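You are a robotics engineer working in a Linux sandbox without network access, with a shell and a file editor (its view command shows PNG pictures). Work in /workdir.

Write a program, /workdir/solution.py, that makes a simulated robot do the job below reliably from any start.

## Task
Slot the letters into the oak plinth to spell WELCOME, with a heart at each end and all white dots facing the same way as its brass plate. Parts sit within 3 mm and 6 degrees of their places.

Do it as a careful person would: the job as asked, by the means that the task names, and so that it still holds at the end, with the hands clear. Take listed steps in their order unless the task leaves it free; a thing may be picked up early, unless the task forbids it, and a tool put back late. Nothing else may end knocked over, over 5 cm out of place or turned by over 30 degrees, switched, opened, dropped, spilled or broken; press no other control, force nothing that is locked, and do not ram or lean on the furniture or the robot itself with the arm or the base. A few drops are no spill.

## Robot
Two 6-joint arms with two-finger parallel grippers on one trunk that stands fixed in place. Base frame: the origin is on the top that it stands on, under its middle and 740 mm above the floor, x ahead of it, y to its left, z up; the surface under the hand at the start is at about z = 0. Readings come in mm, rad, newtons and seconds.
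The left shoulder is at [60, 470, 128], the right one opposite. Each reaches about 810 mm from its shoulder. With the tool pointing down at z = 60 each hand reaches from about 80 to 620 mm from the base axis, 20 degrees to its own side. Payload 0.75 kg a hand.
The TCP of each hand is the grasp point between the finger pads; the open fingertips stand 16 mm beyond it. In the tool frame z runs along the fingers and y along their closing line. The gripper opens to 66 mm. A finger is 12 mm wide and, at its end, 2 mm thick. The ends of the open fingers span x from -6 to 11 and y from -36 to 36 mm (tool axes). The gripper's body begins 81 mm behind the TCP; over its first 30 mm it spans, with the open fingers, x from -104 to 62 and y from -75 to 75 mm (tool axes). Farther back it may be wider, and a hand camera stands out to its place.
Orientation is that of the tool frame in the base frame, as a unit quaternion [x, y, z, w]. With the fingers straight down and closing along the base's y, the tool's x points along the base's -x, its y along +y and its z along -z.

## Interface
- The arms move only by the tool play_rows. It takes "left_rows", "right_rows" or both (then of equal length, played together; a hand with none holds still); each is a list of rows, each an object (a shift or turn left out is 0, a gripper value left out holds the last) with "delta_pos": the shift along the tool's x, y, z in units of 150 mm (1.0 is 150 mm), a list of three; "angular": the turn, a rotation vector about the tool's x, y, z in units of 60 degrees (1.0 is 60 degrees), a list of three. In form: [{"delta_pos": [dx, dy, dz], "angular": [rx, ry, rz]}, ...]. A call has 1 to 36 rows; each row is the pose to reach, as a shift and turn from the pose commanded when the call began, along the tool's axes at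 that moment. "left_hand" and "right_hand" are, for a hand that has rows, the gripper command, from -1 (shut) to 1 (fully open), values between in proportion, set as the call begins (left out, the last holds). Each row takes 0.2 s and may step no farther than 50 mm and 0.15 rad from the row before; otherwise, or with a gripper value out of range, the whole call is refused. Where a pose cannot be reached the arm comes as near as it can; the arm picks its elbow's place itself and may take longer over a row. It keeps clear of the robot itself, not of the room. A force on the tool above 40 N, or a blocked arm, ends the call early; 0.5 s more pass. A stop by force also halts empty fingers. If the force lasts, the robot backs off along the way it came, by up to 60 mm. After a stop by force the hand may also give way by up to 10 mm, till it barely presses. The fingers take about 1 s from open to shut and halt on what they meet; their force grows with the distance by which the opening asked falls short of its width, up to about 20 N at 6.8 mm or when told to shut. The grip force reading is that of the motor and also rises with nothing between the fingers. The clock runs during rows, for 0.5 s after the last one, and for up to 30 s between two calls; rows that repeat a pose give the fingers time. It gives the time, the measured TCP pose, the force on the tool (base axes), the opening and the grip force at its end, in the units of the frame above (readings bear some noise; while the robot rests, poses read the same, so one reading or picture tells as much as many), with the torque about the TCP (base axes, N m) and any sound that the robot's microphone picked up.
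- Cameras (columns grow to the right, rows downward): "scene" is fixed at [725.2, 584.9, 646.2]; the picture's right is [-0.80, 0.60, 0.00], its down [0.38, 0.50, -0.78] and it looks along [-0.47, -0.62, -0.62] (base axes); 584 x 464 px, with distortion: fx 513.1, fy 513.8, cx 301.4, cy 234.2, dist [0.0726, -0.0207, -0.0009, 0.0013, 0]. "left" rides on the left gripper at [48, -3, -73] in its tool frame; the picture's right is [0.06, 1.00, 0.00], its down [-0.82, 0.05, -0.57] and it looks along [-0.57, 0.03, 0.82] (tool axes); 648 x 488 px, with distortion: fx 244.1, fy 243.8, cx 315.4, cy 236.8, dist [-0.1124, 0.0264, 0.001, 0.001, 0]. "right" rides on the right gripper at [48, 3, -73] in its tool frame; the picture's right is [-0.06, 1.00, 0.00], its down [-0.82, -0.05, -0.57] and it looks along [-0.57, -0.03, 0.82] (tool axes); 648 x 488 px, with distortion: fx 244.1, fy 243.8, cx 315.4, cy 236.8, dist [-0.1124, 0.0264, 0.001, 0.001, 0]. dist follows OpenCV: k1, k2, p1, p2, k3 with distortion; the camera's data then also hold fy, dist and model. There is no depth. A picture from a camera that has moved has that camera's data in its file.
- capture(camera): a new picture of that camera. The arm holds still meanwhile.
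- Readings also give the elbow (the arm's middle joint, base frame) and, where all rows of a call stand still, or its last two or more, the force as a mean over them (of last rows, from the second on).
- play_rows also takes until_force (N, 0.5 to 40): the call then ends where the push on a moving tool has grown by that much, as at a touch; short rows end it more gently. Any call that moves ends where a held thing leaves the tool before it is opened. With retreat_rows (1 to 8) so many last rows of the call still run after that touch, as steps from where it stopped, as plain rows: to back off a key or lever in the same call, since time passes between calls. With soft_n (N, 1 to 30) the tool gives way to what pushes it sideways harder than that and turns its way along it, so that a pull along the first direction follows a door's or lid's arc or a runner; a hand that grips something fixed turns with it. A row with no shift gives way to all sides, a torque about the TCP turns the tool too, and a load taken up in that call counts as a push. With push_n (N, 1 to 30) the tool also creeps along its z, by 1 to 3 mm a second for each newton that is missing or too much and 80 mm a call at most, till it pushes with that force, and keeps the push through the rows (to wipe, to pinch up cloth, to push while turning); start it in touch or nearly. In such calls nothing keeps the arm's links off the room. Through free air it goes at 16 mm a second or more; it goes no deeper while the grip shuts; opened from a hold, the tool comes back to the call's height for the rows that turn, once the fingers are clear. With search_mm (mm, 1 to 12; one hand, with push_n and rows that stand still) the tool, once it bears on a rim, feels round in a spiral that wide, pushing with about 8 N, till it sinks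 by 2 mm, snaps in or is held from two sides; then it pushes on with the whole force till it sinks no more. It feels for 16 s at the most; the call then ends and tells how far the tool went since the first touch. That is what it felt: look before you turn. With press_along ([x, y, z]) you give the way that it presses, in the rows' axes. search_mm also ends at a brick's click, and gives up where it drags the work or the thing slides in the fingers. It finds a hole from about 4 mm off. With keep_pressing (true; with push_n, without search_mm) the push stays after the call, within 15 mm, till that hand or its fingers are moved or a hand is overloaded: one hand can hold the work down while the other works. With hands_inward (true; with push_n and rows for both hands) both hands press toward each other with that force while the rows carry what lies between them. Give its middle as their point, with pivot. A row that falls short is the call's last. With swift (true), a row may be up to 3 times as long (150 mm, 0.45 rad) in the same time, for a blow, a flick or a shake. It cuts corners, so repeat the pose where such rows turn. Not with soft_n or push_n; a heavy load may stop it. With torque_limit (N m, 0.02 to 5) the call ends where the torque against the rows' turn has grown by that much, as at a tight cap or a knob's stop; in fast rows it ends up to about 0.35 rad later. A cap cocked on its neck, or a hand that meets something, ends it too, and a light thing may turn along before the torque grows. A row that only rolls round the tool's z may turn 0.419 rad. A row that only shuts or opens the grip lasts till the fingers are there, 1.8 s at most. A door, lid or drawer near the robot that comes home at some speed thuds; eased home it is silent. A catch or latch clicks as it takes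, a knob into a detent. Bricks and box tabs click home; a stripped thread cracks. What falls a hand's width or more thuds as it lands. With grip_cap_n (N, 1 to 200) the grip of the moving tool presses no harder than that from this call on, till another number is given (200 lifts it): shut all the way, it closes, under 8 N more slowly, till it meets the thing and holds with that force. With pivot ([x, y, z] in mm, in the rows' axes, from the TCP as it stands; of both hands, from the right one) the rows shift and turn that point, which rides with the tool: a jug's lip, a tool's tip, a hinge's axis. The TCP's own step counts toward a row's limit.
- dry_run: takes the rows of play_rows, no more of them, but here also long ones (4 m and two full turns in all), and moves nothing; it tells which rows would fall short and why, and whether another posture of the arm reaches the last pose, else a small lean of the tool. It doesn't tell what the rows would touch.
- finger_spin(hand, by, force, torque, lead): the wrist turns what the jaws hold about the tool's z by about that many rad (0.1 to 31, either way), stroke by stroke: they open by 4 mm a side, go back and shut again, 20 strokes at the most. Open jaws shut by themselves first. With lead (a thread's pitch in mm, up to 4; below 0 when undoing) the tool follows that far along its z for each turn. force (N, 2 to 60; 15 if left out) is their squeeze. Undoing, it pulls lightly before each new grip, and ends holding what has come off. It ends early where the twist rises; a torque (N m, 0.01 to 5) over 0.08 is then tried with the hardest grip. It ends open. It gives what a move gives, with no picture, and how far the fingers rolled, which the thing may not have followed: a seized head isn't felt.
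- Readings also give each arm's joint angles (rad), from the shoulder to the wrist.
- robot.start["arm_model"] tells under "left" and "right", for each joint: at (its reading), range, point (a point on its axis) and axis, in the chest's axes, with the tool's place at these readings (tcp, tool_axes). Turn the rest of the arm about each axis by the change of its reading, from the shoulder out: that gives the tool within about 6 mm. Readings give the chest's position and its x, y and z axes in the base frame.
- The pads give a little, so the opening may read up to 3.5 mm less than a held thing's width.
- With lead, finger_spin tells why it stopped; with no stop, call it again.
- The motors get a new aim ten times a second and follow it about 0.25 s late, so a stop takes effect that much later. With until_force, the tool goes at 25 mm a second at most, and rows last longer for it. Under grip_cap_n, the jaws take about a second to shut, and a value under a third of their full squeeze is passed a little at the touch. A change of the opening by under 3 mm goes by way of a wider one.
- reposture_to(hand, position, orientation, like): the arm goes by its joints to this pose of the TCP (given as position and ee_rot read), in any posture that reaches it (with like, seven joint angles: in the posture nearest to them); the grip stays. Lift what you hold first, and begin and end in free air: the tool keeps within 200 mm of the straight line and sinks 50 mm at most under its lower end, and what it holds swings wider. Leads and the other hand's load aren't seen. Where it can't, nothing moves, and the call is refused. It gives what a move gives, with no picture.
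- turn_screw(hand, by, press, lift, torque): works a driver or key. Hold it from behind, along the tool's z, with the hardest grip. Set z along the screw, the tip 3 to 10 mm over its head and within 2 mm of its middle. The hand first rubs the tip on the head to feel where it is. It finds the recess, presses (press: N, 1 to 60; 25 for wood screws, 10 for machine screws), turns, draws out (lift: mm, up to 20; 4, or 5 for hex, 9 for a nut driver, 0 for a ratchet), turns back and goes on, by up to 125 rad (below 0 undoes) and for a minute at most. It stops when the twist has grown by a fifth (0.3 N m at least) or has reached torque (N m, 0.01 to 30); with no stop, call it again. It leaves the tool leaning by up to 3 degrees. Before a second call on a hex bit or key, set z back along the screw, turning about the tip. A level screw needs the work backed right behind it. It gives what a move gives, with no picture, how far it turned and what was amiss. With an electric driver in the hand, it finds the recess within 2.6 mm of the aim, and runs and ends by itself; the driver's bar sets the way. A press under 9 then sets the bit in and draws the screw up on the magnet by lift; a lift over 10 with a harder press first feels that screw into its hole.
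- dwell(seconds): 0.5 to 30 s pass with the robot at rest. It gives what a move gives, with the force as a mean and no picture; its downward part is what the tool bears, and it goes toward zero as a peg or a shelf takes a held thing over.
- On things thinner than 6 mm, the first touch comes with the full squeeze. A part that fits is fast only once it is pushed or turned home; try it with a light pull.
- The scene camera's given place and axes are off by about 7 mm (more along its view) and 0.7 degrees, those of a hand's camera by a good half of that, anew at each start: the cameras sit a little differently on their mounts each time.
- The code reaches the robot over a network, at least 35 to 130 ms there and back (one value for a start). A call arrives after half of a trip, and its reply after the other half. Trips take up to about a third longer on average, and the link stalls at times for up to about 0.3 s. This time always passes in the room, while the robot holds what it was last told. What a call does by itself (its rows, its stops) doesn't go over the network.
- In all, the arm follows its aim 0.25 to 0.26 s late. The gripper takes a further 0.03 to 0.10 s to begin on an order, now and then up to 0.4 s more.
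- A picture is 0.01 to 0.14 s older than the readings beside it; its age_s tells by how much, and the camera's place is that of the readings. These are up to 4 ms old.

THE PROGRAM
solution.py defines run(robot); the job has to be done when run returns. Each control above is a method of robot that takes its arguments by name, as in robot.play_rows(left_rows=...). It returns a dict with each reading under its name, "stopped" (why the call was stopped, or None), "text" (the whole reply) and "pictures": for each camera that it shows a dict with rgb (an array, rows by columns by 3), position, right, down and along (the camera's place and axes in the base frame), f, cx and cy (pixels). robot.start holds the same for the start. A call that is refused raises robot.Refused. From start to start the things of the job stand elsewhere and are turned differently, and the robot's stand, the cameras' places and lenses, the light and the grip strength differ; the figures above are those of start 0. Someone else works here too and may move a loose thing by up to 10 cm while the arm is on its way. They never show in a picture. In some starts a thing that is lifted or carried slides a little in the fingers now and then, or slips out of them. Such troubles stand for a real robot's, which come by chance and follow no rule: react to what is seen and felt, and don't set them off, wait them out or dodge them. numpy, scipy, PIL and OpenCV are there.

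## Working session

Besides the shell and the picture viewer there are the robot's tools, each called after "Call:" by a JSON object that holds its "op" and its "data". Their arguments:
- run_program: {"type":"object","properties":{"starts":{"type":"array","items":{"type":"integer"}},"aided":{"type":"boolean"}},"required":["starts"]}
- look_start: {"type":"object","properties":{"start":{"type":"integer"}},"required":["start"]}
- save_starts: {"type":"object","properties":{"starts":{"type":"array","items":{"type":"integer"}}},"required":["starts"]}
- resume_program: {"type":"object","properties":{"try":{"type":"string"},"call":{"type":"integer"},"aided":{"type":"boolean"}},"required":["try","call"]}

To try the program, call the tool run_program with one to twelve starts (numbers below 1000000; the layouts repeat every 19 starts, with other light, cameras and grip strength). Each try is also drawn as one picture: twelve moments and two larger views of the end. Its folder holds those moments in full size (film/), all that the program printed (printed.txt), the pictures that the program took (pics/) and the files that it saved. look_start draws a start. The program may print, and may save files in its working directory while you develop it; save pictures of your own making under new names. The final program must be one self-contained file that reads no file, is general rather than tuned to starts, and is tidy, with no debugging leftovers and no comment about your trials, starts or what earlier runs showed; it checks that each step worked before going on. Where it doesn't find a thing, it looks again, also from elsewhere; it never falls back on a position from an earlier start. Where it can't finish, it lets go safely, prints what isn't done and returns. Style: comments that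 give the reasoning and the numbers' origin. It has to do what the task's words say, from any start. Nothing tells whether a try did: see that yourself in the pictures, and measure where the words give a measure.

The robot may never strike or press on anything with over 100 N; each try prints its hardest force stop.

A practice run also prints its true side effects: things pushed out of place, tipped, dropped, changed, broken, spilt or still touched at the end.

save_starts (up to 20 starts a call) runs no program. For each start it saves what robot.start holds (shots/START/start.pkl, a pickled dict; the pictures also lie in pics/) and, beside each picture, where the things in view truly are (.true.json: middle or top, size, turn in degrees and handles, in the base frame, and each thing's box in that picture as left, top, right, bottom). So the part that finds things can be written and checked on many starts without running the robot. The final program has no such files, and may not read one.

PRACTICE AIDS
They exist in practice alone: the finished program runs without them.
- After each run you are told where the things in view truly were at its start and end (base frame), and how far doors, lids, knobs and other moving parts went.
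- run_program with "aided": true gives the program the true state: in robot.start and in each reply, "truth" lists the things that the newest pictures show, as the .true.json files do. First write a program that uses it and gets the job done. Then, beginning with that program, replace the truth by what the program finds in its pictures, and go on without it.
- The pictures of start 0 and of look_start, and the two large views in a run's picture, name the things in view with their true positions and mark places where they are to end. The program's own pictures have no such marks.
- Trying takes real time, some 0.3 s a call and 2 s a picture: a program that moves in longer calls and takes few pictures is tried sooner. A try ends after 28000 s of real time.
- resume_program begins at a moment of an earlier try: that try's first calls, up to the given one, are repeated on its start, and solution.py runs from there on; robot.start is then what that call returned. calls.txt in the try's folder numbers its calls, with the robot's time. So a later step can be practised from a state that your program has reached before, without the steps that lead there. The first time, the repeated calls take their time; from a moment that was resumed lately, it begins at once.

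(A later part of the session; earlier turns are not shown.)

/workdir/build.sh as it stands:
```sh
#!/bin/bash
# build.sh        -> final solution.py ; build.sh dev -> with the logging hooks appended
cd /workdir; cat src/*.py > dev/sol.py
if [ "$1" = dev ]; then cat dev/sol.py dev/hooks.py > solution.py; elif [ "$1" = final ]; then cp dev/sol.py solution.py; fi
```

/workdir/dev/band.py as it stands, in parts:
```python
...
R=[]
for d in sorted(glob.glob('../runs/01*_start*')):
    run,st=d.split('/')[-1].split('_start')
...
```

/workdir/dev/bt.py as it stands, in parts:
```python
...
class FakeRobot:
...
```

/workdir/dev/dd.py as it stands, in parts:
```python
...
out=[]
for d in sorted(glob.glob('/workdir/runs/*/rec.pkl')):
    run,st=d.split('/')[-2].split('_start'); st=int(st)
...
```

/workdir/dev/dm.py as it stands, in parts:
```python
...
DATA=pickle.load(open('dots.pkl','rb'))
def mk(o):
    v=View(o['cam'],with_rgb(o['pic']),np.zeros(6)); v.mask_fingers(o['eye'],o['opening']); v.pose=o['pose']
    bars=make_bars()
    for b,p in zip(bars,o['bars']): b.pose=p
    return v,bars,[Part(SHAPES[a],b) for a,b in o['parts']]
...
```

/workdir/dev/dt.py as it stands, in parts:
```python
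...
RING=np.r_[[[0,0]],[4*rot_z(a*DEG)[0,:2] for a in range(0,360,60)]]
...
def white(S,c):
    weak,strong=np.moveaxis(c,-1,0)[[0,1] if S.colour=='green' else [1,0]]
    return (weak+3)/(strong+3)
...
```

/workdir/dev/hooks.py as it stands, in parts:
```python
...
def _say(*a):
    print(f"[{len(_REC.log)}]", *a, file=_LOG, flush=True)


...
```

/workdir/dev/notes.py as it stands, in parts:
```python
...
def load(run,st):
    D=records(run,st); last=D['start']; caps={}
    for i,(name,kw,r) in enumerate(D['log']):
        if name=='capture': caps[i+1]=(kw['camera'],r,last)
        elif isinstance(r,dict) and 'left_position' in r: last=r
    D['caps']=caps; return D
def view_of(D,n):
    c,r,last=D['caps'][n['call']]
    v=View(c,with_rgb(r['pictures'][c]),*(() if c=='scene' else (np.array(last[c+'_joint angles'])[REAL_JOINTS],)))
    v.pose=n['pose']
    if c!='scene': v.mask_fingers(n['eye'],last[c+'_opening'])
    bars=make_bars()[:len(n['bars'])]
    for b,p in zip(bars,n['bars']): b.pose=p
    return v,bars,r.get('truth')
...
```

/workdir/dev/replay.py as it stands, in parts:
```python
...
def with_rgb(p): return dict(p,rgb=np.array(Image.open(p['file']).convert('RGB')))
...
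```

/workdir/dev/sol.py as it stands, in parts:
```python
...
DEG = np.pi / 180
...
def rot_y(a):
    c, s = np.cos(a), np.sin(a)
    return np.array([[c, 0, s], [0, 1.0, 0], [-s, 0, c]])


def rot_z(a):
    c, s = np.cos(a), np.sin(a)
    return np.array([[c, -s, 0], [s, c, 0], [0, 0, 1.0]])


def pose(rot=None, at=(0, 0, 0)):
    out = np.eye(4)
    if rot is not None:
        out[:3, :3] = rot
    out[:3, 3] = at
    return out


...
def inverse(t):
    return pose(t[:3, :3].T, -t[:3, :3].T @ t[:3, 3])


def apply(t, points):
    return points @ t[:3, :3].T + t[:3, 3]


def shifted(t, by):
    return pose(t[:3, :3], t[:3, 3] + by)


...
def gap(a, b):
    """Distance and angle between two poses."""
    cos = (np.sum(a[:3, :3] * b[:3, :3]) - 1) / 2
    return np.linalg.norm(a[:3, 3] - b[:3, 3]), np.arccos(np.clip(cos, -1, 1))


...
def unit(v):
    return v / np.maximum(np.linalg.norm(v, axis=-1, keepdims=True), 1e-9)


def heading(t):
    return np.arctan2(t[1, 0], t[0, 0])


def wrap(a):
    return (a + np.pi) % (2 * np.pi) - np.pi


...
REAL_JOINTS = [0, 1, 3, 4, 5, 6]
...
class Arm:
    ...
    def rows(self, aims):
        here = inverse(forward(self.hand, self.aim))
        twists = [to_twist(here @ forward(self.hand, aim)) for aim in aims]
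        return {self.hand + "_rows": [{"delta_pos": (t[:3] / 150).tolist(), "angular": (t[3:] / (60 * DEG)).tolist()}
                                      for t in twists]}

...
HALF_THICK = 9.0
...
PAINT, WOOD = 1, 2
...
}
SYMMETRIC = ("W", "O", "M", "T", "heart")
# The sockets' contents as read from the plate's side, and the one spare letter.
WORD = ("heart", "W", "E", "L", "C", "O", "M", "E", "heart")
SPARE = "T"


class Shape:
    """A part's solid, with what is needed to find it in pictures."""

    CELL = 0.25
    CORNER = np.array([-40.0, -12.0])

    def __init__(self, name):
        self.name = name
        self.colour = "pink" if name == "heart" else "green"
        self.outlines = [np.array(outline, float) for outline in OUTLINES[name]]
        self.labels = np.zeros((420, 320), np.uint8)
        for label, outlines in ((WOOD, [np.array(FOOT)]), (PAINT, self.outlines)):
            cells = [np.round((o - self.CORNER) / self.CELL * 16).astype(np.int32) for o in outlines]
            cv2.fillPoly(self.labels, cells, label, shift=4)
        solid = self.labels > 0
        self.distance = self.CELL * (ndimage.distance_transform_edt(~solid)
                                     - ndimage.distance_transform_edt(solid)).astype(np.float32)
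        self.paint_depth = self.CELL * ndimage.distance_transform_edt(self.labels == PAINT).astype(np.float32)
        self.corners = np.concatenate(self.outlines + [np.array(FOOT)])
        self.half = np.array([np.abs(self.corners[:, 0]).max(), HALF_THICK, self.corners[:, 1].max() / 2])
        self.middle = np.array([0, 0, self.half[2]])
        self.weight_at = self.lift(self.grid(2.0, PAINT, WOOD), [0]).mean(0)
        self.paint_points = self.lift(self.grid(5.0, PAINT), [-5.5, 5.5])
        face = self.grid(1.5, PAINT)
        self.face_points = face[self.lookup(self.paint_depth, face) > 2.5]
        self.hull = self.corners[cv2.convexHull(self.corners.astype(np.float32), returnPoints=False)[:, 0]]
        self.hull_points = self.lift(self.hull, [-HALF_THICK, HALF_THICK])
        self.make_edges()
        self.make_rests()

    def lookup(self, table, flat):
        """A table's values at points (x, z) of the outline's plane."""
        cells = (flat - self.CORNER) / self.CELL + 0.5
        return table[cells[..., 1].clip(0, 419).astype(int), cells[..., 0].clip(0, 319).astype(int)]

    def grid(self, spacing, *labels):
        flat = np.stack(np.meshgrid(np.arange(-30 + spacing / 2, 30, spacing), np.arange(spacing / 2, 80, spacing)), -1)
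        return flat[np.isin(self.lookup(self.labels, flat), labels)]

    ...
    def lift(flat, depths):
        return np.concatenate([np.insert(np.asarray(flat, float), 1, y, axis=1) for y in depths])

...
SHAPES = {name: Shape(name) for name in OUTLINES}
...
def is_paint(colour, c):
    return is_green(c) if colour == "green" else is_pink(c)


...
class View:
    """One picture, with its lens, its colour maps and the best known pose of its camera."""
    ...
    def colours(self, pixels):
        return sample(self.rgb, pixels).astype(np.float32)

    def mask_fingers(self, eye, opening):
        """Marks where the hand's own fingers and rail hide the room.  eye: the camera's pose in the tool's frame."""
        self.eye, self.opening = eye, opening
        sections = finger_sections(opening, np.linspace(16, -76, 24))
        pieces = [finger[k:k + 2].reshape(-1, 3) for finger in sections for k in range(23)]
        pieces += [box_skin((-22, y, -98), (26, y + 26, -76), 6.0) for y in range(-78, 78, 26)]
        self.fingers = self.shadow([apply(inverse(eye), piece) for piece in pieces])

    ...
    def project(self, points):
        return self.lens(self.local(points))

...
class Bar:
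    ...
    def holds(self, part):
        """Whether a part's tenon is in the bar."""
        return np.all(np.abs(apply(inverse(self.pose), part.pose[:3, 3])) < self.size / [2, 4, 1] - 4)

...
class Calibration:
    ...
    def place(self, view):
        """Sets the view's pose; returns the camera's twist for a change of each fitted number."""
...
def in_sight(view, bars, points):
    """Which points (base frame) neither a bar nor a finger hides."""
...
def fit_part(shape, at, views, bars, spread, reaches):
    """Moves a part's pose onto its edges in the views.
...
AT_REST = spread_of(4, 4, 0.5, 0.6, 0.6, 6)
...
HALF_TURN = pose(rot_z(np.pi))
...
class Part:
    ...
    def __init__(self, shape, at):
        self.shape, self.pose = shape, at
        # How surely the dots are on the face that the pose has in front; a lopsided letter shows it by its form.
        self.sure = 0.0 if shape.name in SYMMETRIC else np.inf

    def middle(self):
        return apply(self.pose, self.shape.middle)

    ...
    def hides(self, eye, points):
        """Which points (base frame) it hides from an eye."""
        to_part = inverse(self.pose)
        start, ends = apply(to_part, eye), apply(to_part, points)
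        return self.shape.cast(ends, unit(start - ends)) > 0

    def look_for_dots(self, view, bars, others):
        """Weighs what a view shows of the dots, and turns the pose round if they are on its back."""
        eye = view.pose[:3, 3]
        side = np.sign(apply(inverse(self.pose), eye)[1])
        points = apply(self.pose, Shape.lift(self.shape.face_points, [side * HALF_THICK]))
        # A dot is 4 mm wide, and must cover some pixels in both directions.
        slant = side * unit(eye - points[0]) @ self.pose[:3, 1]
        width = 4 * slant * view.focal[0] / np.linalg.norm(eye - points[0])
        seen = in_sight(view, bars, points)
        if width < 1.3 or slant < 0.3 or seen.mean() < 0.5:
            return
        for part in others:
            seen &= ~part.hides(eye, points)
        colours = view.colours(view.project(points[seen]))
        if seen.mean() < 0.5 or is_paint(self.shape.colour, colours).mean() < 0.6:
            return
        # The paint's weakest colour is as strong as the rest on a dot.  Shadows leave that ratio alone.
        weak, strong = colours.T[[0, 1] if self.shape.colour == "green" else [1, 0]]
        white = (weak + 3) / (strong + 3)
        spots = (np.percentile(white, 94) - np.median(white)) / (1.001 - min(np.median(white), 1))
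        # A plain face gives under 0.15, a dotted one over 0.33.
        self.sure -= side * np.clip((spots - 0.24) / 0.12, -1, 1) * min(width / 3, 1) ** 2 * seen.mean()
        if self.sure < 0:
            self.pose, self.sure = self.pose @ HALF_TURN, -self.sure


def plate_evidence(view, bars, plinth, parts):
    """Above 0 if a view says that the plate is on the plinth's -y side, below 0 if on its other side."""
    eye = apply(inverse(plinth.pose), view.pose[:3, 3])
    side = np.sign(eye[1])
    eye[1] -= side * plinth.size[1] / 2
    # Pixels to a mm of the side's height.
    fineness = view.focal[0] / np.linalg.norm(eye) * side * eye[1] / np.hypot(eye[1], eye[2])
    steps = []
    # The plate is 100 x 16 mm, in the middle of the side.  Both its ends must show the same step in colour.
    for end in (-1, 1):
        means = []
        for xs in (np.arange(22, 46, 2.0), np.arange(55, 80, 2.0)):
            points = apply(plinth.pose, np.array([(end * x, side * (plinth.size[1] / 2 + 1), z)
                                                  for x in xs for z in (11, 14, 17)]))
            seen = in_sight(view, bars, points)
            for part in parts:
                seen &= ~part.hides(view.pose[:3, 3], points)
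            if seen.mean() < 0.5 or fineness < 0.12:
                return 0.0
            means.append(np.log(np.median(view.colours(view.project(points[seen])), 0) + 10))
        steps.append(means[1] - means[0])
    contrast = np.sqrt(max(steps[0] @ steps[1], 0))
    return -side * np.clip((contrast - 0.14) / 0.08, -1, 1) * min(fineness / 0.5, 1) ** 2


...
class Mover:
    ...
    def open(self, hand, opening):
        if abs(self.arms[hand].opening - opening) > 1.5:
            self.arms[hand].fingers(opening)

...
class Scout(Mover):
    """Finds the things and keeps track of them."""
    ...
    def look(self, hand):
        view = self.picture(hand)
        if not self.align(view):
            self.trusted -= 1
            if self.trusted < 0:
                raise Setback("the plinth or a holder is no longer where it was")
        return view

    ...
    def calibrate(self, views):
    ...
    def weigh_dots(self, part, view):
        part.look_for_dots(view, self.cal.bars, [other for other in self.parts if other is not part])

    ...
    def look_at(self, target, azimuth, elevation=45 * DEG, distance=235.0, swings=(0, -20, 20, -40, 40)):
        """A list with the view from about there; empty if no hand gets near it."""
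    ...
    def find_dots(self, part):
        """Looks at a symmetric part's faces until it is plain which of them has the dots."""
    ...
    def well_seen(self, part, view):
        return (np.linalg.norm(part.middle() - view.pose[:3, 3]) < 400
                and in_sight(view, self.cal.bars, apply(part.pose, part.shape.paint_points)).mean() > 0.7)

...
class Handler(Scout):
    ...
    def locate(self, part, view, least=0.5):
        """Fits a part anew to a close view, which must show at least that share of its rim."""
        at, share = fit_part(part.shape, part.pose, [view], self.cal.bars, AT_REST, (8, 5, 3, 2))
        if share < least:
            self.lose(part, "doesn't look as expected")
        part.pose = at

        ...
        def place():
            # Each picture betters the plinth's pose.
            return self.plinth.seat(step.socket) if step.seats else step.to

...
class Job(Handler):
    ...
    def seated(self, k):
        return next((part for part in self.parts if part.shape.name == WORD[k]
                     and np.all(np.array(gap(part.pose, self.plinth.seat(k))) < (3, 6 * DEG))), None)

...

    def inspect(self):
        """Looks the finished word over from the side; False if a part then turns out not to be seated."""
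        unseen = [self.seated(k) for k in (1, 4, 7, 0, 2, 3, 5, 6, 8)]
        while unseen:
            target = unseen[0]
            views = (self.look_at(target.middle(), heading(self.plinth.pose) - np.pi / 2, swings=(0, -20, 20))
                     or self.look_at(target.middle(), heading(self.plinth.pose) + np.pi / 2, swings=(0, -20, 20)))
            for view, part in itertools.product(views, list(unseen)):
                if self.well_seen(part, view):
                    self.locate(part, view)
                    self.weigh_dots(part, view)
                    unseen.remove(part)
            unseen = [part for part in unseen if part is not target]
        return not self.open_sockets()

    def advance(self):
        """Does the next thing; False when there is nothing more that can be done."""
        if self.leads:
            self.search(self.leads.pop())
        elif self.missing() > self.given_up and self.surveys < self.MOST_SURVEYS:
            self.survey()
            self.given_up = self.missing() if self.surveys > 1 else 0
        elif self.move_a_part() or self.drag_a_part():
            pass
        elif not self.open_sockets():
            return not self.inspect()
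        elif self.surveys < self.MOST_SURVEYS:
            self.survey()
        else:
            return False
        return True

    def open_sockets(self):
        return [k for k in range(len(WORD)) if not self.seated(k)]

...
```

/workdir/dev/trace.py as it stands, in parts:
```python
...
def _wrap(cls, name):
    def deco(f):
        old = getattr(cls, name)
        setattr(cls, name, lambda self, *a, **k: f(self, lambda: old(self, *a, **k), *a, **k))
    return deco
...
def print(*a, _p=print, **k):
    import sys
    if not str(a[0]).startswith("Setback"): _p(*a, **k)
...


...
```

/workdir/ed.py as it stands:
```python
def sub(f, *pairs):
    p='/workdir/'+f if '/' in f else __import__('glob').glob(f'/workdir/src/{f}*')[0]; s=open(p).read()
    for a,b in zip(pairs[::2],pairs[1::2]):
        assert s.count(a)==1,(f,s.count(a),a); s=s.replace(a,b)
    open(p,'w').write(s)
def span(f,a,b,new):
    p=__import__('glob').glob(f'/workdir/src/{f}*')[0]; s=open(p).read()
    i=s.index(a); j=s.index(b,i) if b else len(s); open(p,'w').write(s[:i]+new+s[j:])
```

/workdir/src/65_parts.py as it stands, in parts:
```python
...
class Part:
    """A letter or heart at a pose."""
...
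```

```bash
cd /workdir/dev; cat > dt2.py <<'EOF'
from dt import *
def feats2(S,at,v,bars,others):
    eye=v.pose[:3,3]; side=np.sign(apply(inverse(at),eye)[1])
    P=apply(at,np.insert(DOTS[S.name][:,None]+RING,1,side*(HALF_THICK+.5),axis=-1)); mid=P[:,0].mean(0)
    slant=side*unit(eye-mid)@at[:3,1]; scale=v.focal[0]/np.linalg.norm(eye-mid); width=4*slant*scale
    seen=in_sight(v,bars,P[:,0])
    for p in others: seen&=~p.hides(eye,P[:,0])
    if width<1.3 or slant<.3 or seen.mean()<.5: return None
    px=v.project(P[seen]); steps=np.arange(-8*scale,8*scale,width/4); sh=np.stack(np.meshgrid(steps,steps),-1).reshape(-1,1,1,2)
    paint=is_paint(S.colour,v.colours(px[:,1:])).mean()
    c=v.colours(px+sh); w=white(S,c); r=np.sort(w[...,1:],-1); base=np.median(white(S,v.colours(px[:,1:])))
    b=np.median((w[...,0]-r[...,-2]),1).max()/(1.001-min(base,1))
    c_=np.median((w[...,0]-r[...,-1]),1).max()/(1.001-min(base,1))
    d=np.median((w[...,0]-r[...,-2])/(1.1-np.minimum(r[...,-2],1)),1).max()
    return [side,width,slant,seen.mean(),paint,d,d,b,c_,seen.sum(),base]
if __name__=='__main__':
    rng=np.random.default_rng(0); rows=[]; keys=[]
    for i,o in enumerate(DATA):
        v,bars,parts=mk(o)
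        for k,at in o['items']:
            S=parts[k].shape; others=parts[:k]+parts[k+1:]
            for j,err in enumerate((0,3,6)):
                at2=shifted(at@pose(rot_z(rng.normal()*err*2*DEG)),err*rot_z(rng.uniform(0,7))[0])
                f=feats2(S,at2,v,bars,others)
                if f: rows.append([j]+f); keys.append((i,k,S.name,at2))
    pickle.dump((np.array(rows),keys),open('df.pkl','wb')); print(len(rows))
EOF
time python dt2.py; cat > ds.py <<'EOF'
import pickle, numpy as np
np.set_printoptions(precision=2,suppress=True,linewidth=200)
R,K=pickle.load(open('/workdir/dev/df.pkl','rb'))
for j in range(3):
  for lo,hi in ((1.3,2),(2,20)):
    m=(R[:,0]==j)&(R[:,2]>=lo)&(R[:,2]<hi); n0=m.sum(); m&=(R[:,5]>.7)
    print('err',j,'width',lo,hi,m.sum(),n0)
    for n,c in (('d',7),('b',8),('c',9)):
        print('   ',n,'plain',np.percentile(R[m&(R[:,1]>0),c],[50,95,99,100]),'dots',np.percentile(R[m&(R[:,1]<0),c],[0,1,5,50]))
EOF
python ds.py
```

```text
4393
err 0 width 1.3 2 485 487
    d plain [0.01 0.07 0.1  0.15] dots [0.14 0.17 0.24 0.53]
    b plain [0.01 0.04 0.06 0.09] dots [0.18 0.22 0.3  0.65]
    c plain [-0.01  0.02  0.04  0.04] dots [0.07 0.12 0.19 0.49]
err 0 width 2 20 1027 1038
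    d plain [0.01 0.11 0.24 0.54] dots [0.26 0.38 0.44 0.64]
    b plain [0.01 0.05 0.07 0.14] dots [0.3  0.46 0.54 0.78]
    c plain [-0.02  0.01  0.02  0.04] dots [0.26 0.32 0.44 0.7 ]
err 1 width 1.3 2 397 431
    d plain [0.01 0.04 0.11 0.13] dots [0.06 0.11 0.16 0.44]
    b plain [0.01 0.04 0.04 0.06] dots [0.04 0.11 0.17 0.55]
    c plain [-0.01  0.01  0.03  0.03] dots [-0.05 -0.04 -0.02  0.3 ]
err 1 width 2 20 952 1028
    d plain [0.01 0.08 0.2  0.35] dots [0.11 0.17 0.3  0.58]
    b plain [0.01 0.04 0.08 0.1 ] dots [0.12 0.19 0.37 0.74]
    c plain [-0.02  0.    0.01  0.03] dots [-0.07 -0.04  0.02  0.62]
err 2 width 1.3 2 280 387
    d plain [0.01 0.03 0.05 0.11] dots [-0.04 -0.01  0.05  0.36]
    b plain [0.01 0.03 0.05 0.05] dots [-0.05 -0.    0.06  0.41]
    c plain [-0.01  0.01  0.02  0.02] dots [-0.13 -0.12 -0.06  0.17]
err 2 width 2 20 734 1022
    d plain [0.01 0.04 0.12 0.23] dots [-0.    0.    0.03  0.5 ]
    b plain [0.01 0.03 0.05 0.1 ] dots [-0.    0.    0.02  0.59]
    c plain [-0.02  0.01  0.01  0.03] dots [-0.09 -0.08 -0.04  0.4 ]
real	2m43.325s
user	2m38.479s
sys	0m4.789s
```

```bash
cd /workdir; cat > /tmp/e.py <<'EOF'
from ed import *
sub('30', '''SYMMETRIC = ("W", "O", "M", "T", "heart")
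''', '''SYMMETRIC = ("W", "O", "M", "T", "heart")
# The dots (x, z) of those parts of the word whose form doesn't tell their front.
DOTS = {
    "W": [(-20, 74), (20, 74), (0, 64), (18, 62), (-18, 62), (2, 52), (16, 50), (-16, 49), (-6, 42), (7, 40),
          (-9, 30), (12, 29)],
    "O": [(3, 73), (-10, 69), (13, 66), (-16, 58), (17, 53), (-17, 45), (15, 36), (-13, 33), (9, 26), (-4, 25)],
    "M": [(-18, 71), (14, 63), (-12, 60), (7, 53), (19, 50), (-19, 50), (-5, 50), (-19, 38), (19, 37), (-19, 25),
          (19, 24)],
    "heart": [(-11, 57), (12, 57), (2, 49), (-19, 48), (18, 46), (12, 35), (-8, 32), (3, 26)],
}
''', '''        face = self.grid(1.5, PAINT)
        self.face_points = face[self.lookup(self.paint_depth, face) > 2.5]
''', '')
span('65', '''        # How surely the dots are on the face''', '''    def middle(self):''', '''        # How surely the dots are on the face that the pose has in front; a lopsided letter shows it by its form.
        self.sure = 0.0 if shape.name in DOTS else np.inf

''')
span('65', '''    def look_for_dots(self''', '''def plate_evidence(''', '''    def look_for_dots(self, view, bars, others):
        """Weighs what a view shows of the dots, and turns the pose round if they are on its back."""
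        if self.shape.name not in DOTS:
            return
        front = apply(inverse(self.pose), view.pose[:3, 3])[1] < 0
        evidence = dot_evidence(self.shape, self.pose if front else self.pose @ HALF_TURN, view, bars, others)
        self.sure += evidence if front else -evidence
        if self.sure < 0:
            self.pose, self.sure = self.pose @ HALF_TURN, -self.sure


# A dot's middle, and six points on the paint round it.
DOT_PROBE = np.array([(0, 0, 0)] + [4 * rot_y(angle * DEG)[0] for angle in range(0, 360, 60)])


def dot_evidence(shape, at, view, bars, others):
    """Up to 1 if a view shows the dots on the front of a part at this pose, down to -1 if it shows plain paint."""
    eye = view.pose[:3, 3]
    sight = eye - apply(at, shape.middle)
    slant, scale = -unit(sight) @ at[:3, 1], view.focal[0] / np.linalg.norm(sight)
    # A dot is 4 mm wide, and must cover some pixels in both directions.
    width = 4 * slant * scale
    dots = Shape.lift(DOTS[shape.name], [-HALF_THICK - 0.5])
    if width < 1.3 or slant < 0.3 or in_sight(view, bars, apply(at, dots)).mean() < 0.5:
        return 0.0
    # The part may have been nudged since it was found.
    at, share = fit_part(shape, at, [view], bars, AT_REST, (8, 5, 3))
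    points = apply(at, dots[:, None] + DOT_PROBE)
    seen = in_sight(view, bars, points[:, 0])
    for part in others:
        seen &= ~part.hides(eye, points[:, 0])
    pixels = view.project(points[seen])
    if share < 0.5 or seen.mean() < 0.5 or is_paint(shape.colour, view.colours(pixels[:, 1:])).mean() < 0.7:
        return 0.0
    # The pattern is sought within 4 mm.  The paint's weakest colour is as strong as the rest on a dot,
    # and shadows leave that ratio alone.
    steps = np.arange(-4 * scale, 4 * scale, width / 4)
    colours = view.colours(pixels + np.stack(np.meshgrid(steps, steps), -1).reshape(-1, 1, 1, 2)) + 3
    white = (colours[..., 0] / colours[..., 1]) ** (1 if shape.colour == "green" else -1)
    around = np.sort(white[..., 1:], -1)[..., -2]
    spots = np.median(white[..., 0] - around, 1).max() / (1.001 - min(np.median(white[len(white) // 2]), 1))
    # A plain face gives under 0.08, a dotted one over 0.22.
    return np.clip((spots - 0.15) / 0.08, -1, 1) * min(width / 3, 1) ** 2 * seen.mean()


''')
span('90', '''    def inspect(self):''', '''    def advance(self):''', '''    def inspect(self):
        """Looks the finished word over from the side; False if a part then turns out not to be seated."""
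        unseen = word = [self.seated(k) for k in (1, 4, 7, 0, 2, 3, 5, 6, 8)]
        # What was believed of the dots now counts for less than one good look.
        dotted = [part for part in word if part.shape.name in DOTS]
        for part in dotted:
            part.sure = min(part.sure, 0.3)
        while unseen:
            target = unseen[0]
            views = (self.look_at(target.middle(), heading(self.plinth.pose) - np.pi / 2, swings=(0, -20, 20))
                     or self.look_at(target.middle(), heading(self.plinth.pose) + np.pi / 2, swings=(0, -20, 20)))
            seen = [target]
            for view in views:
                for part in unseen:
                    if self.well_seen(part, view):
                        self.locate(part, view)
                        seen.append(part)
                for part in dotted:
                    self.weigh_dots(part, view)
            unseen = [part for part in unseen if part not in seen]
        for part in dotted:
            self.find_dots(part)
        return not self.open_sockets()

''')
EOF
PYTHONPATH=. python /tmp/e.py; sed -i 's|np.median(white\[len(white) // 2\])|np.median(white[..., 1:])|' src/65_parts.py; ./build.sh; cd dev; cat > dt3.py <<'EOF'
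from dm import *
import sol
rng=np.random.default_rng(int(sys.argv[1])); rows=[]; keys=[]
for i,o in enumerate(DATA):
    if i%2!=int(sys.argv[1]): continue
    v,bars,parts=mk(o)
    for k,at in o['items']:
        S=parts[k].shape; others=parts[:k]+parts[k+1:]
        if S.name=='T': continue
        front=apply(inverse(at),v.pose[:3,3])[1]<0
        for j,err in enumerate((0,3,6)):
            at2=shifted(at@pose(rot_z(rng.normal()*err*2*DEG)),err*rot_z(rng.uniform(0,7))[0])
            if not front: at2=at2@HALF_TURN
            t=time.time(); e=dot_evidence(S,at2,v,bars,others)
            rows.append([j,front,e,time.time()-t]); keys.append((i,k,S.name,at2))
pickle.dump((np.array(rows),keys),open(f'df{sys.argv[1]}.pkl','wb'))
EOF
export OMP_NUM_THREADS=1; time (python dt3.py 0 & python dt3.py 1; wait); cat > ds.py <<'EOF'
import pickle, numpy as np
np.set_printoptions(precision=2,suppress=True,linewidth=200)
A=[pickle.load(open(f'/workdir/dev/df{k}.pkl','rb')) for k in (0,1)]; R=np.r_[A[0][0],A[1][0]]; K=A[0][1]+A[1][1]
for j in range(3):
    for f in (0,1):
        m=(R[:,0]==j)&(R[:,1]==f); e=R[m,2]*(2*f-1)
        print('err',j,'dots' if f else 'plain',m.sum(),'used',(e!=0).sum(),'wrong',(e<0).sum(),np.sort(e)[:6],'mean',e[e!=0].mean().round(2),'t',R[m,3].mean().round(3))
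EOF
python ds.py
```

```text
err 0 plain 2029 used 755 wrong 0 [-0. -0. -0. -0. -0. -0.] mean 0.51 t 0.003
err 0 dots 1256 used 554 wrong 0 [0. 0. 0. 0. 0. 0.] mean 0.48 t 0.004
err 1 plain 2029 used 715 wrong 0 [-0. -0. -0. -0. -0. -0.] mean 0.53 t 0.003
err 1 dots 1256 used 529 wrong 0 [0. 0. 0. 0. 0. 0.] mean 0.49 t 0.003
err 2 plain 2029 used 684 wrong 0 [-0. -0. -0. -0. -0. -0.] mean 0.53 t 0.003
err 2 dots 1256 used 484 wrong 10 [-0.93 -0.77 -0.55 -0.52 -0.48 -0.48] mean 0.48 t 0.003
real	1m34.362s
user	3m0.174s
sys	0m5.087s
```

```bash
cd /workdir/dev; cat > dw.py <<'EOF'
from dm import *
import pickle
A=[pickle.load(open(f'df{k}.pkl','rb')) for k in (0,1)]; R=np.r_[A[0][0],A[1][0]]; K=A[0][1]+A[1][1]
e=R[:,2]*(2*R[:,1]-1); ims=[]
for n in np.flatnonzero(e<0):
    i,k,name,at=K[n]; v,bars,parts=mk(DATA[i]); S=SHAPES[name]
    at2,sh=fit_part(S,at,[v],bars,AT_REST,(8,5,3)); true=dict(DATA[i]['items'])[k]
    print(name,e[n].round(2),'share',round(sh,2),'before',np.round(np.array(gap(at,true))/[1,DEG],1),'after',np.round(np.array(gap(at2,true))/[1,DEG],1))
sh=[]
for n in np.flatnonzero((e>0)&(R[:,0]==0))[::5]:
    i,k,name,at=K[n]; v,bars,parts=mk(DATA[i]); sh.append(fit_part(SHAPES[name],at,[v],bars,AT_REST,(8,5,3))[1])
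print(np.percentile(sh,[0,2,5,10,25,50]))
EOF
python dw.py
```

```text
O -0.77 share 0.59 before [ 6.  20.2] after [ 2.4 13.2]
O -0.55 share 0.57 before [ 6.  24.2] after [ 2.7 25.1]
heart -0.52 share 0.54 before [ 6.  31.9] after [ 0.7 30.5]
W -0.23 share 0.7 before [6.  8.7] after [6.3 6.3]
heart -0.48 share 0.52 before [ 6.  28.6] after [ 3.2 32.1]
M -0.24 share 0.72 before [ 6.  13.1] after [ 4.9 13.5]
W -0.33 share 0.55 before [ 6. 26.] after [ 4.1 22.1]
W -0.48 share 0.54 before [ 6.  23.6] after [ 4.1 19.9]
heart -0.93 share 0.76 before [ 6.  29.3] after [ 1.4 29.4]
W -0.16 share 0.55 before [ 6.  20.6] after [ 3.9 15.3]
[0.64 0.8  0.83 0.9  0.93 0.95]
```

```bash
cd /workdir; sed -i 's/    if share < 0.5 or seen.mean() < 0.5 or is_paint/    if share < 0.75 or seen.mean() < 0.5 or is_paint/' src/65_parts.py; ./build.sh; cd dev; cat > pe.py <<'EOF'
# pe.py RUN:START... : plate evidence of each survey view and the extra ones, signed so that + is right
from bt import *
for a in sys.argv[1:]:
    run,st=a.split(':'); st=int(st); D=load(run,st); calls=sorted(D['caps'])
    w=Scout(FakeRobot(D['start'])); cal=w.cal
    def view(c):
        cam,r,last=D['caps'][c]
        v=View(cam,with_rgb(r['pictures'][cam]),*(() if cam=='scene' else (np.array(last[cam+'_joint angles'])[REAL_JOINTS],)))
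        if cam!='scene': v.mask_fingers(cal.eye(cam),last[cam+'_opening'])
        cal.place(v); return v
    V=[view(c) for c in calls[:21]]; w.calibrate(V)
    notes=[n for n in D['notes'] if n['kind']=='look']; parts=[Part(SHAPES[a_],b) for a_,b in notes[0]['parts']]
    yaw=next(t['yaw'] for c in calls for t in D['caps'][c][1]['truth'] if 'plinth' in t['name'])
    s=1 if abs(wrap(heading(w.plinth.pose)-yaw*DEG))<1 else -1
    e=np.array([s*plate_evidence(v,cal.bars,w.plinth,parts) for v in V]); out=[]
    for c in calls[21:]:
        n=next((n for n in notes if n['call']==c),None)
        if not n: continue
        v,bars,_=view_of(D,n); s=1 if abs(wrap(heading(bars[0].pose)-yaw*DEG))<1 else -1
        out.append(s*plate_evidence(v,bars,bars[0],[Part(SHAPES[a_],b) for a_,b in n['parts']]))
    out=np.array(out)
    print(a,'survey %.2f'%e.sum(),'wrong',e[e<0].round(2),'| later %.1f'%out.sum(),'wrong',out[out<-.1].round(2),flush=True)
EOF
export OMP_NUM_THREADS=1; L=($(ls -d ../runs/0{16,18,20,21,22,24,27}*/rec.pkl | sed 's/..\/runs\///; s/\/rec.pkl//; s/_start/:/')); time (python pe.py ${L[@]:0:19} > /tmp/p1 & python pe.py ${L[@]:19} > /tmp/p2; wait); cat /tmp/p1 /tmp/p2
```

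```text
016:10 survey 2.22 wrong [] | later 2.9 wrong []
016:11 survey 1.68 wrong [-0.04] | later 0.0 wrong []
016:14 survey 1.09 wrong [] | later 2.8 wrong [-0.43 -0.45]
016:2 survey 1.72 wrong [] | later 2.6 wrong []
016:5 survey 3.26 wrong [] | later 5.1 wrong [-0.4]
016:6 survey 1.40 wrong [] | later 4.0 wrong []
018:11 survey 1.41 wrong [-0.05] | later 7.8 wrong [-0.29 -0.28]
018:46 survey 1.70 wrong [] | later 1.9 wrong []
018:53 survey 2.31 wrong [] | later 4.8 wrong [-0.15]
018:54 survey 1.74 wrong [] | later 0.4 wrong []
018:55 survey 0.77 wrong [] | later 2.9 wrong []
018:56 survey 2.05 wrong [] | later 2.0 wrong []
020:20 survey 1.19 wrong [] | later 5.5 wrong []
020:28 survey 2.07 wrong [] | later 1.7 wrong []
020:31 survey 1.76 wrong [] | later 3.4 wrong []
020:32 survey 2.34 wrong [] | later 1.4 wrong []
020:49 survey 2.40 wrong [] | later 4.4 wrong [-1.]
020:65 survey 2.08 wrong [] | later 0.8 wrong []
021:38 survey 1.83 wrong [] | later 14.5 wrong [-0.28 -0.19 -0.94 -0.33 -0.23 -0.39]
021:39 survey 1.37 wrong [] | later 6.4 wrong [-0.53]
021:41 survey 1.59 wrong [] | later 10.6 wrong []
021:42 survey 1.52 wrong [] | later 7.7 wrong []
021:50 survey 1.30 wrong [-0.07] | later 9.3 wrong [-1.]
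021:51 survey 1.77 wrong [] | later 12.2 wrong []
022:110 survey 1.78 wrong [] | later 3.8 wrong []
022:111 survey 1.46 wrong [] | later 1.0 wrong []
022:112 survey 1.20 wrong [] | later 1.8 wrong [-0.76]
022:113 survey 1.39 wrong [-0.38] | later 3.9 wrong []
022:96 survey 1.36 wrong [] | later 4.3 wrong [-0.16]
022:97 survey 1.78 wrong [] | later 2.8 wrong []
024:209 survey 1.96 wrong [] | later 2.0 wrong []
024:210 survey 1.35 wrong [] | later 1.5 wrong []
024:212 survey 1.36 wrong [] | later 9.9 wrong []
024:213 survey 1.66 wrong [] | later 0.4 wrong []
024:215 survey 2.22 wrong [] | later 1.3 wrong []
024:96 survey 1.48 wrong [] | later 2.8 wrong [-0.36]
027:310 survey 1.50 wrong [] | later 2.0 wrong []
real	4m57.132s
user	9m23.686s
sys	0m13.313s
```

```bash
cd /workdir; cat >> dev/trace.py <<'EOF'
_FLIPPED = []
@_wrap(Scout, "find_dots")
def _(w, go, p):
    go()
    if _os.path.exists("/workdir/dev/FLIP") and p.shape.name in DOTS and p not in _FLIPPED and p.pose[2, 2] > .99 and not w.plinth.holds(p) and len(_FLIPPED) < 4:
        _FLIPPED.append(p)
        if (len(_FLIPPED) + int(_os.getcwd().split("start")[-1])) % 2: p.pose = p.pose @ HALF_TURN; p.sure = 2.0; _say("FLIPPED", p.shape.name)
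@_wrap(Job, "inspect")
def _(w, go):
    _say("INSPECT"); ok = go(); _say("INSPECTED", ok, [(p.shape.name, round(p.sure, 1)) for p in w.parts if p.shape.name in DOTS]); return ok
EOF
touch dev/FLIP; ./build.sh dev
```

```text
(no output)
```

Call:
{"op": "run_program", "data": {"starts": [316,317,318,319,320,321], "aided": true}}

```text
start 316: the program ran to its end; ended at 965 s after 561 calls; force stops 0; side effects: none; picture: runs/028_start316/film.png
truly, at the start (base frame, mm): oak plinth middle [479.0, -99.0, 15.0], turned 82.0 degrees; dotted heart middle [175.0, -201.0, 31.0], turned 115.0 degrees; dotted double-you letter middle [507.0, 238.0, 40.0], turned -123.0 degrees; dotted ee letter middle [268.0, -308.0, 40.0], turned -23.0 degrees; dotted ell letter middle [229.0, 178.0, 40.0], turned -53.0 degrees; dotted cee letter middle [261.0, -242.0, 40.0], turned -49.0 degrees; dotted oh letter middle [222.0, -72.0, 40.0], turned 168.0 degrees; dotted em letter middle [227.0, -491.0, 40.0], turned -149.0 degrees; dotted ee letter middle [377.0, 376.0, 40.0], turned 86.0 degrees; dotted heart middle [219.0, 81.0, 31.0], turned 3.0 degrees; dotted tee letter middle [335.0, -215.0, 46.0], turned 90.0 degrees; letter holder middle [335.0, 135.0, 10.0], turned 90.0 degrees; letter holder middle [335.0, -295.0, 10.0], turned 90.0 degrees
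truly, at the end (base frame, mm): oak plinth middle [477.0, -99.0, 15.0], turned 82.0 degrees; dotted heart middle [446.0, -324.0, 47.0], turned 82.0 degrees; dotted double-you letter middle [454.0, -268.0, 56.0], turned 82.0 degrees; dotted ee letter middle [461.0, -212.0, 56.0], turned 82.0 degrees; dotted ell letter middle [470.0, -155.0, 56.0], turned 82.0 degrees; dotted cee letter middle [476.0, -99.0, 56.0], turned 82.0 degrees; dotted oh letter middle [485.0, -42.0, 56.0], turned 82.0 degrees; dotted em letter middle [492.0, 15.0, 56.0], turned 82.0 degrees; dotted ee letter middle [501.0, 71.0, 56.0], turned 82.0 degrees; dotted heart middle [508.0, 127.0, 47.0], turned 82.0 degrees; letter holder middle [335.0, -295.0, 10.0], turned 90.0 degrees; dotted tee letter middle [335.0, -215.0, 46.0], turned 90.0 degrees
Done: all nine parts are seated.

start 317: the program ran to its end; ended at 754 s after 383 calls; force stops 0; side effects: none; picture: runs/028_start317/film.png
truly, at the start (base frame, mm): oak plinth middle [477.0, -83.0, 15.0], turned 92.0 degrees; dotted heart middle [189.0, -229.0, 31.0], turned 133.0 degrees; dotted double-you letter middle [344.0, 195.0, 46.0], turned 91.0 degrees; dotted ee letter middle [228.0, -307.0, 40.0], turned -112.0 degrees; dotted ell letter middle [239.0, 77.0, 40.0], turned 62.0 degrees; dotted cee letter middle [241.0, -123.0, 40.0], turned 152.0 degrees; dotted oh letter middle [348.0, -45.0, 46.0], turned 91.0 degrees; dotted em letter middle [403.0, -390.0, 40.0], turned 12.0 degrees; dotted ee letter middle [227.0, 316.0, 40.0], turned 134.0 degrees; dotted heart middle [213.0, 1.0, 31.0], turned -37.0 degrees; dotted tee letter middle [335.0, -215.0, 46.0], turned 90.0 degrees; letter holder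 middle [345.0, 115.0, 10.0], turned 91.0 degrees; letter holder middle [335.0, -295.0, 10.0], turned 90.0 degrees
truly, at the end (base frame, mm): oak plinth middle [477.0, -83.0, 15.0], turned 92.0 degrees; dotted heart middle [487.0, -312.0, 47.0], turned 92.0 degrees; dotted double-you letter middle [484.0, -254.0, 56.0], turned 92.0 degrees; dotted ee letter middle [482.0, -197.0, 56.0], turned 92.0 degrees; dotted ell letter middle [480.0, -141.0, 56.0], turned 92.0 degrees; dotted cee letter middle [477.0, -84.0, 56.0], turned 92.0 degrees; dotted oh letter middle [475.0, -26.0, 56.0], turned 93.0 degrees; dotted em letter middle [473.0, 30.0, 56.0], turned 92.0 degrees; dotted ee letter middle [470.0, 87.0, 56.0], turned 92.0 degrees; dotted heart middle [468.0, 144.0, 47.0], turned 92.0 degrees; letter holder middle [335.0, -295.0, 10.0], turned 90.0 degrees; dotted tee letter middle [335.0, -215.0, 46.0], turned 90.0 degrees
Done: all nine parts are seated.

start 318: the program ran to its end; ended at 902 s after 863 calls; force stops 0; side effects: none; picture: runs/028_start318/film.png
truly, at the start (base frame, mm): oak plinth middle [396.0, -33.0, 15.0], turned 91.0 degrees; dotted heart middle [327.0, -268.0, 9.0], turned 86.0 degrees; dotted double-you letter middle [54.0, 216.0, 40.0], turned 95.0 degrees; dotted ee letter middle [181.0, -233.0, 40.0], turned 102.0 degrees; dotted ell letter middle [189.0, 164.0, 40.0], turned 165.0 degrees; dotted cee letter middle [169.0, -123.0, 40.0], turned 63.0 degrees; dotted oh letter middle [126.0, 13.0, 40.0], turned 124.0 degrees; dotted em letter middle [391.0, -411.0, 24.0], turned -4.0 degrees; dotted ee letter middle [302.0, 337.0, 40.0], turned -79.0 degrees; dotted heart middle [298.0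, 124.0, 37.0], turned 99.0 degrees; dotted tee letter middle [260.0, -208.0, 46.0], turned 96.0 degrees; letter holder middle [285.0, 203.0, 10.0], turned 99.0 degrees; letter holder middle [269.0, -288.0, 10.0], turned 96.0 degrees
truly, at the end (base frame, mm): oak plinth middle [396.0, -33.0, 15.0], turned 91.0 degrees; dotted heart middle [399.0, -261.0, 47.0], turned 91.0 degrees; dotted double-you letter middle [399.0, -204.0, 56.0], turned 91.0 degrees; dotted ee letter middle [398.0, -147.0, 56.0], turned 91.0 degrees; dotted ell letter middle [397.0, -91.0, 56.0], turned 91.0 degrees; dotted cee letter middle [396.0, -33.0, 56.0], turned 91.0 degrees; dotted oh letter middle [395.0, 24.0, 56.0], turned 91.0 degrees; dotted em letter middle [395.0, 80.0, 56.0], turned 91.0 degrees; dotted ee letter middle [394.0, 137.0, 56.0], turned 91.0 degrees; dotted heart middle [394.0, 195.0, 47.0], turned 91.0 degrees; letter holder middle [269.0, -288.0, 10.0], turned 96.0 degrees; dotted tee letter middle [260.0, -208.0, 46.0], turned 96.0 degrees; letter holder middle [285.0, 203.0, 10.0], turned 99.0 degrees
Done: all nine parts are seated.

start 319: the program ran to its end; ended at 843 s after 434 calls; force stops 0; side effects: none; picture: runs/028_start319/film.png
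truly, at the start (base frame, mm): oak plinth middle [500.0, -77.0, 15.0], turned 83.0 degrees; dotted heart middle [284.0, -328.0, 31.0], turned 59.0 degrees; dotted double-you letter middle [335.0, 215.0, 46.0], turned 90.0 degrees; dotted ee letter middle [398.0, -378.0, 40.0], turned -14.0 degrees; dotted ell letter middle [208.0, 182.0, 40.0], turned -39.0 degrees; dotted cee letter middle [255.0, -123.0, 40.0], turned -106.0 degrees; dotted oh letter middle [258.0, 26.0, 40.0], turned -52.0 degrees; dotted em letter middle [465.0, -466.0, 40.0], turned -4.0 degrees; dotted ee letter middle [438.0, 240.0, 40.0], turned 14.0 degrees; dotted heart middle [335.0, 55.0, 37.0], turned 90.0 degrees; dotted tee letter middle [335.0, -215.0, 46.0], turned 90.0 degrees; letter holder middle [335.0, 135.0, 10.0], turned 90.0 degrees; letter holder middle [335.0, -295.0, 10.0], turned 90.0 degrees
truly, at the end (base frame, mm): oak plinth middle [500.0, -77.0, 15.0], turned 83.0 degrees; dotted heart middle [472.0, -304.0, 47.0], turned 83.0 degrees; dotted double-you letter middle [479.0, -247.0, 56.0], turned 83.0 degrees; dotted ee letter middle [485.0, -191.0, 56.0], turned 83.0 degrees; dotted ell letter middle [492.0, -134.0, 56.0], turned 83.0 degrees; dotted cee letter middle [500.0, -77.0, 56.0], turned 83.0 degrees; dotted oh letter middle [507.0, -20.0, 56.0], turned 83.0 degrees; dotted em letter middle [514.0, 35.0, 56.0], turned 83.0 degrees; dotted ee letter middle [521.0, 93.0, 56.0], turned 83.0 degrees; dotted heart middle [528.0, 149.0, 47.0], turned 83.0 degrees; letter holder middle [335.0, -295.0, 10.0], turned 90.0 degrees; dotted tee letter middle [335.0, -215.0, 46.0], turned 90.0 degrees
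Done: all nine parts are seated.

start 320: the program ran to its end; ended at 858 s after 417 calls; force stops 0; side effects: none; picture: runs/028_start320/film.png
truly, at the start (base frame, mm): oak plinth middle [376.0, -121.0, 15.0], turned 94.0 degrees; dotted heart middle [128.0, -231.0, 31.0], turned -129.0 degrees; dotted double-you letter middle [262.0, 204.0, 46.0], turned 90.0 degrees; dotted ee letter middle [143.0, -377.0, 49.0], turned -165.0 degrees; dotted ell letter middle [168.0, -57.0, 40.0], turned -66.0 degrees; dotted cee letter middle [263.0, -146.0, 46.0], turned 89.0 degrees; dotted oh letter middle [262.0, -36.0, 46.0], turned 90.0 degrees; dotted em letter middle [375.0, -460.0, 40.0], turned -34.0 degrees; dotted ee letter middle [127.0, 300.0, 40.0], turned 101.0 degrees; dotted heart middle [262.0, 44.0, 37.0], turned 90.0 degrees; letter holder middle [262.0, 124.0, 10.0], turned 90.0 degrees; dotted tee letter middle [262.0, -226.0, 46.0], turned 89.0 degrees; letter holder middle [260.0, -306.0, 10.0], turned 89.0 degrees
truly, at the end (base frame, mm): oak plinth middle [376.0, -121.0, 15.0], turned 94.0 degrees; dotted heart middle [393.0, -348.0, 47.0], turned 94.0 degrees; dotted double-you letter middle [388.0, -291.0, 56.0], turned 94.0 degrees; dotted ee letter middle [385.0, -234.0, 56.0], turned 94.0 degrees; dotted ell letter middle [380.0, -178.0, 56.0], turned 94.0 degrees; dotted cee letter middle [376.0, -122.0, 56.0], turned 94.0 degrees; dotted oh letter middle [372.0, -65.0, 56.0], turned 94.0 degrees; dotted em letter middle [368.0, -8.0, 56.0], turned 94.0 degrees; dotted ee letter middle [364.0, 49.0, 56.0], turned 94.0 degrees; dotted heart middle [358.0, 107.0, 47.0], turned 94.0 degrees; letter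 holder middle [260.0, -306.0, 10.0], turned 89.0 degrees; dotted tee letter middle [262.0, -226.0, 46.0], turned 89.0 degrees
Done: all nine parts are seated.

start 321: the program ran to its end; ended at 850 s after 463 calls; force stops 0; side effects: none; picture: runs/028_start321/film.png
truly, at the start (base frame, mm): oak plinth middle [416.0, -73.0, 15.0], turned 91.0 degrees; dotted heart middle [285.0, -295.0, 37.0], turned 90.0 degrees; dotted double-you letter middle [170.0, 102.0, 40.0], turned -21.0 degrees; dotted ee letter middle [85.0, -350.0, 40.0], turned 170.0 degrees; dotted ell letter middle [104.0, 44.0, 40.0], turned 148.0 degrees; dotted cee letter middle [340.0, -134.0, 40.0], turned 101.0 degrees; dotted oh letter middle [233.0, -88.0, 40.0], turned -85.0 degrees; dotted em letter middle [329.0, -543.0, 40.0], turned -128.0 degrees; dotted ee letter middle [360.0, 266.0, 40.0], turned -145.0 degrees; dotted heart middle [335.0, 70.0, 31.0], turned 69.0 degrees; dotted tee letter middle [285.0, -215.0, 46.0], turned 90.0 degrees; letter holder middle [285.0, 135.0, 10.0], turned 90.0 degrees; letter holder middle [285.0, -295.0, 10.0], turned 90.0 degrees
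truly, at the end (base frame, mm): oak plinth middle [416.0, -73.0, 15.0], turned 91.0 degrees; dotted heart middle [422.0, -301.0, 47.0], turned 91.0 degrees; dotted double-you letter middle [421.0, -244.0, 56.0], turned 91.0 degrees; dotted ee letter middle [419.0, -188.0, 56.0], turned 91.0 degrees; dotted ell letter middle [418.0, -130.0, 56.0], turned 91.0 degrees; dotted cee letter middle [417.0, -74.0, 56.0], turned 91.0 degrees; dotted oh letter middle [415.0, -16.0, 56.0], turned 91.0 degrees; dotted em letter middle [413.0, 41.0, 56.0], turned 91.0 degrees; dotted ee letter middle [412.0, 98.0, 56.0], turned 91.0 degrees; dotted heart middle [411.0, 154.0, 47.0], turned 91.0 degrees; letter holder middle [286.0, -295.0, 10.0], turned 90.0 degrees; dotted tee letter middle [285.0, -215.0, 46.0], turned 90.0 degrees
Done: all nine parts are seated.
```

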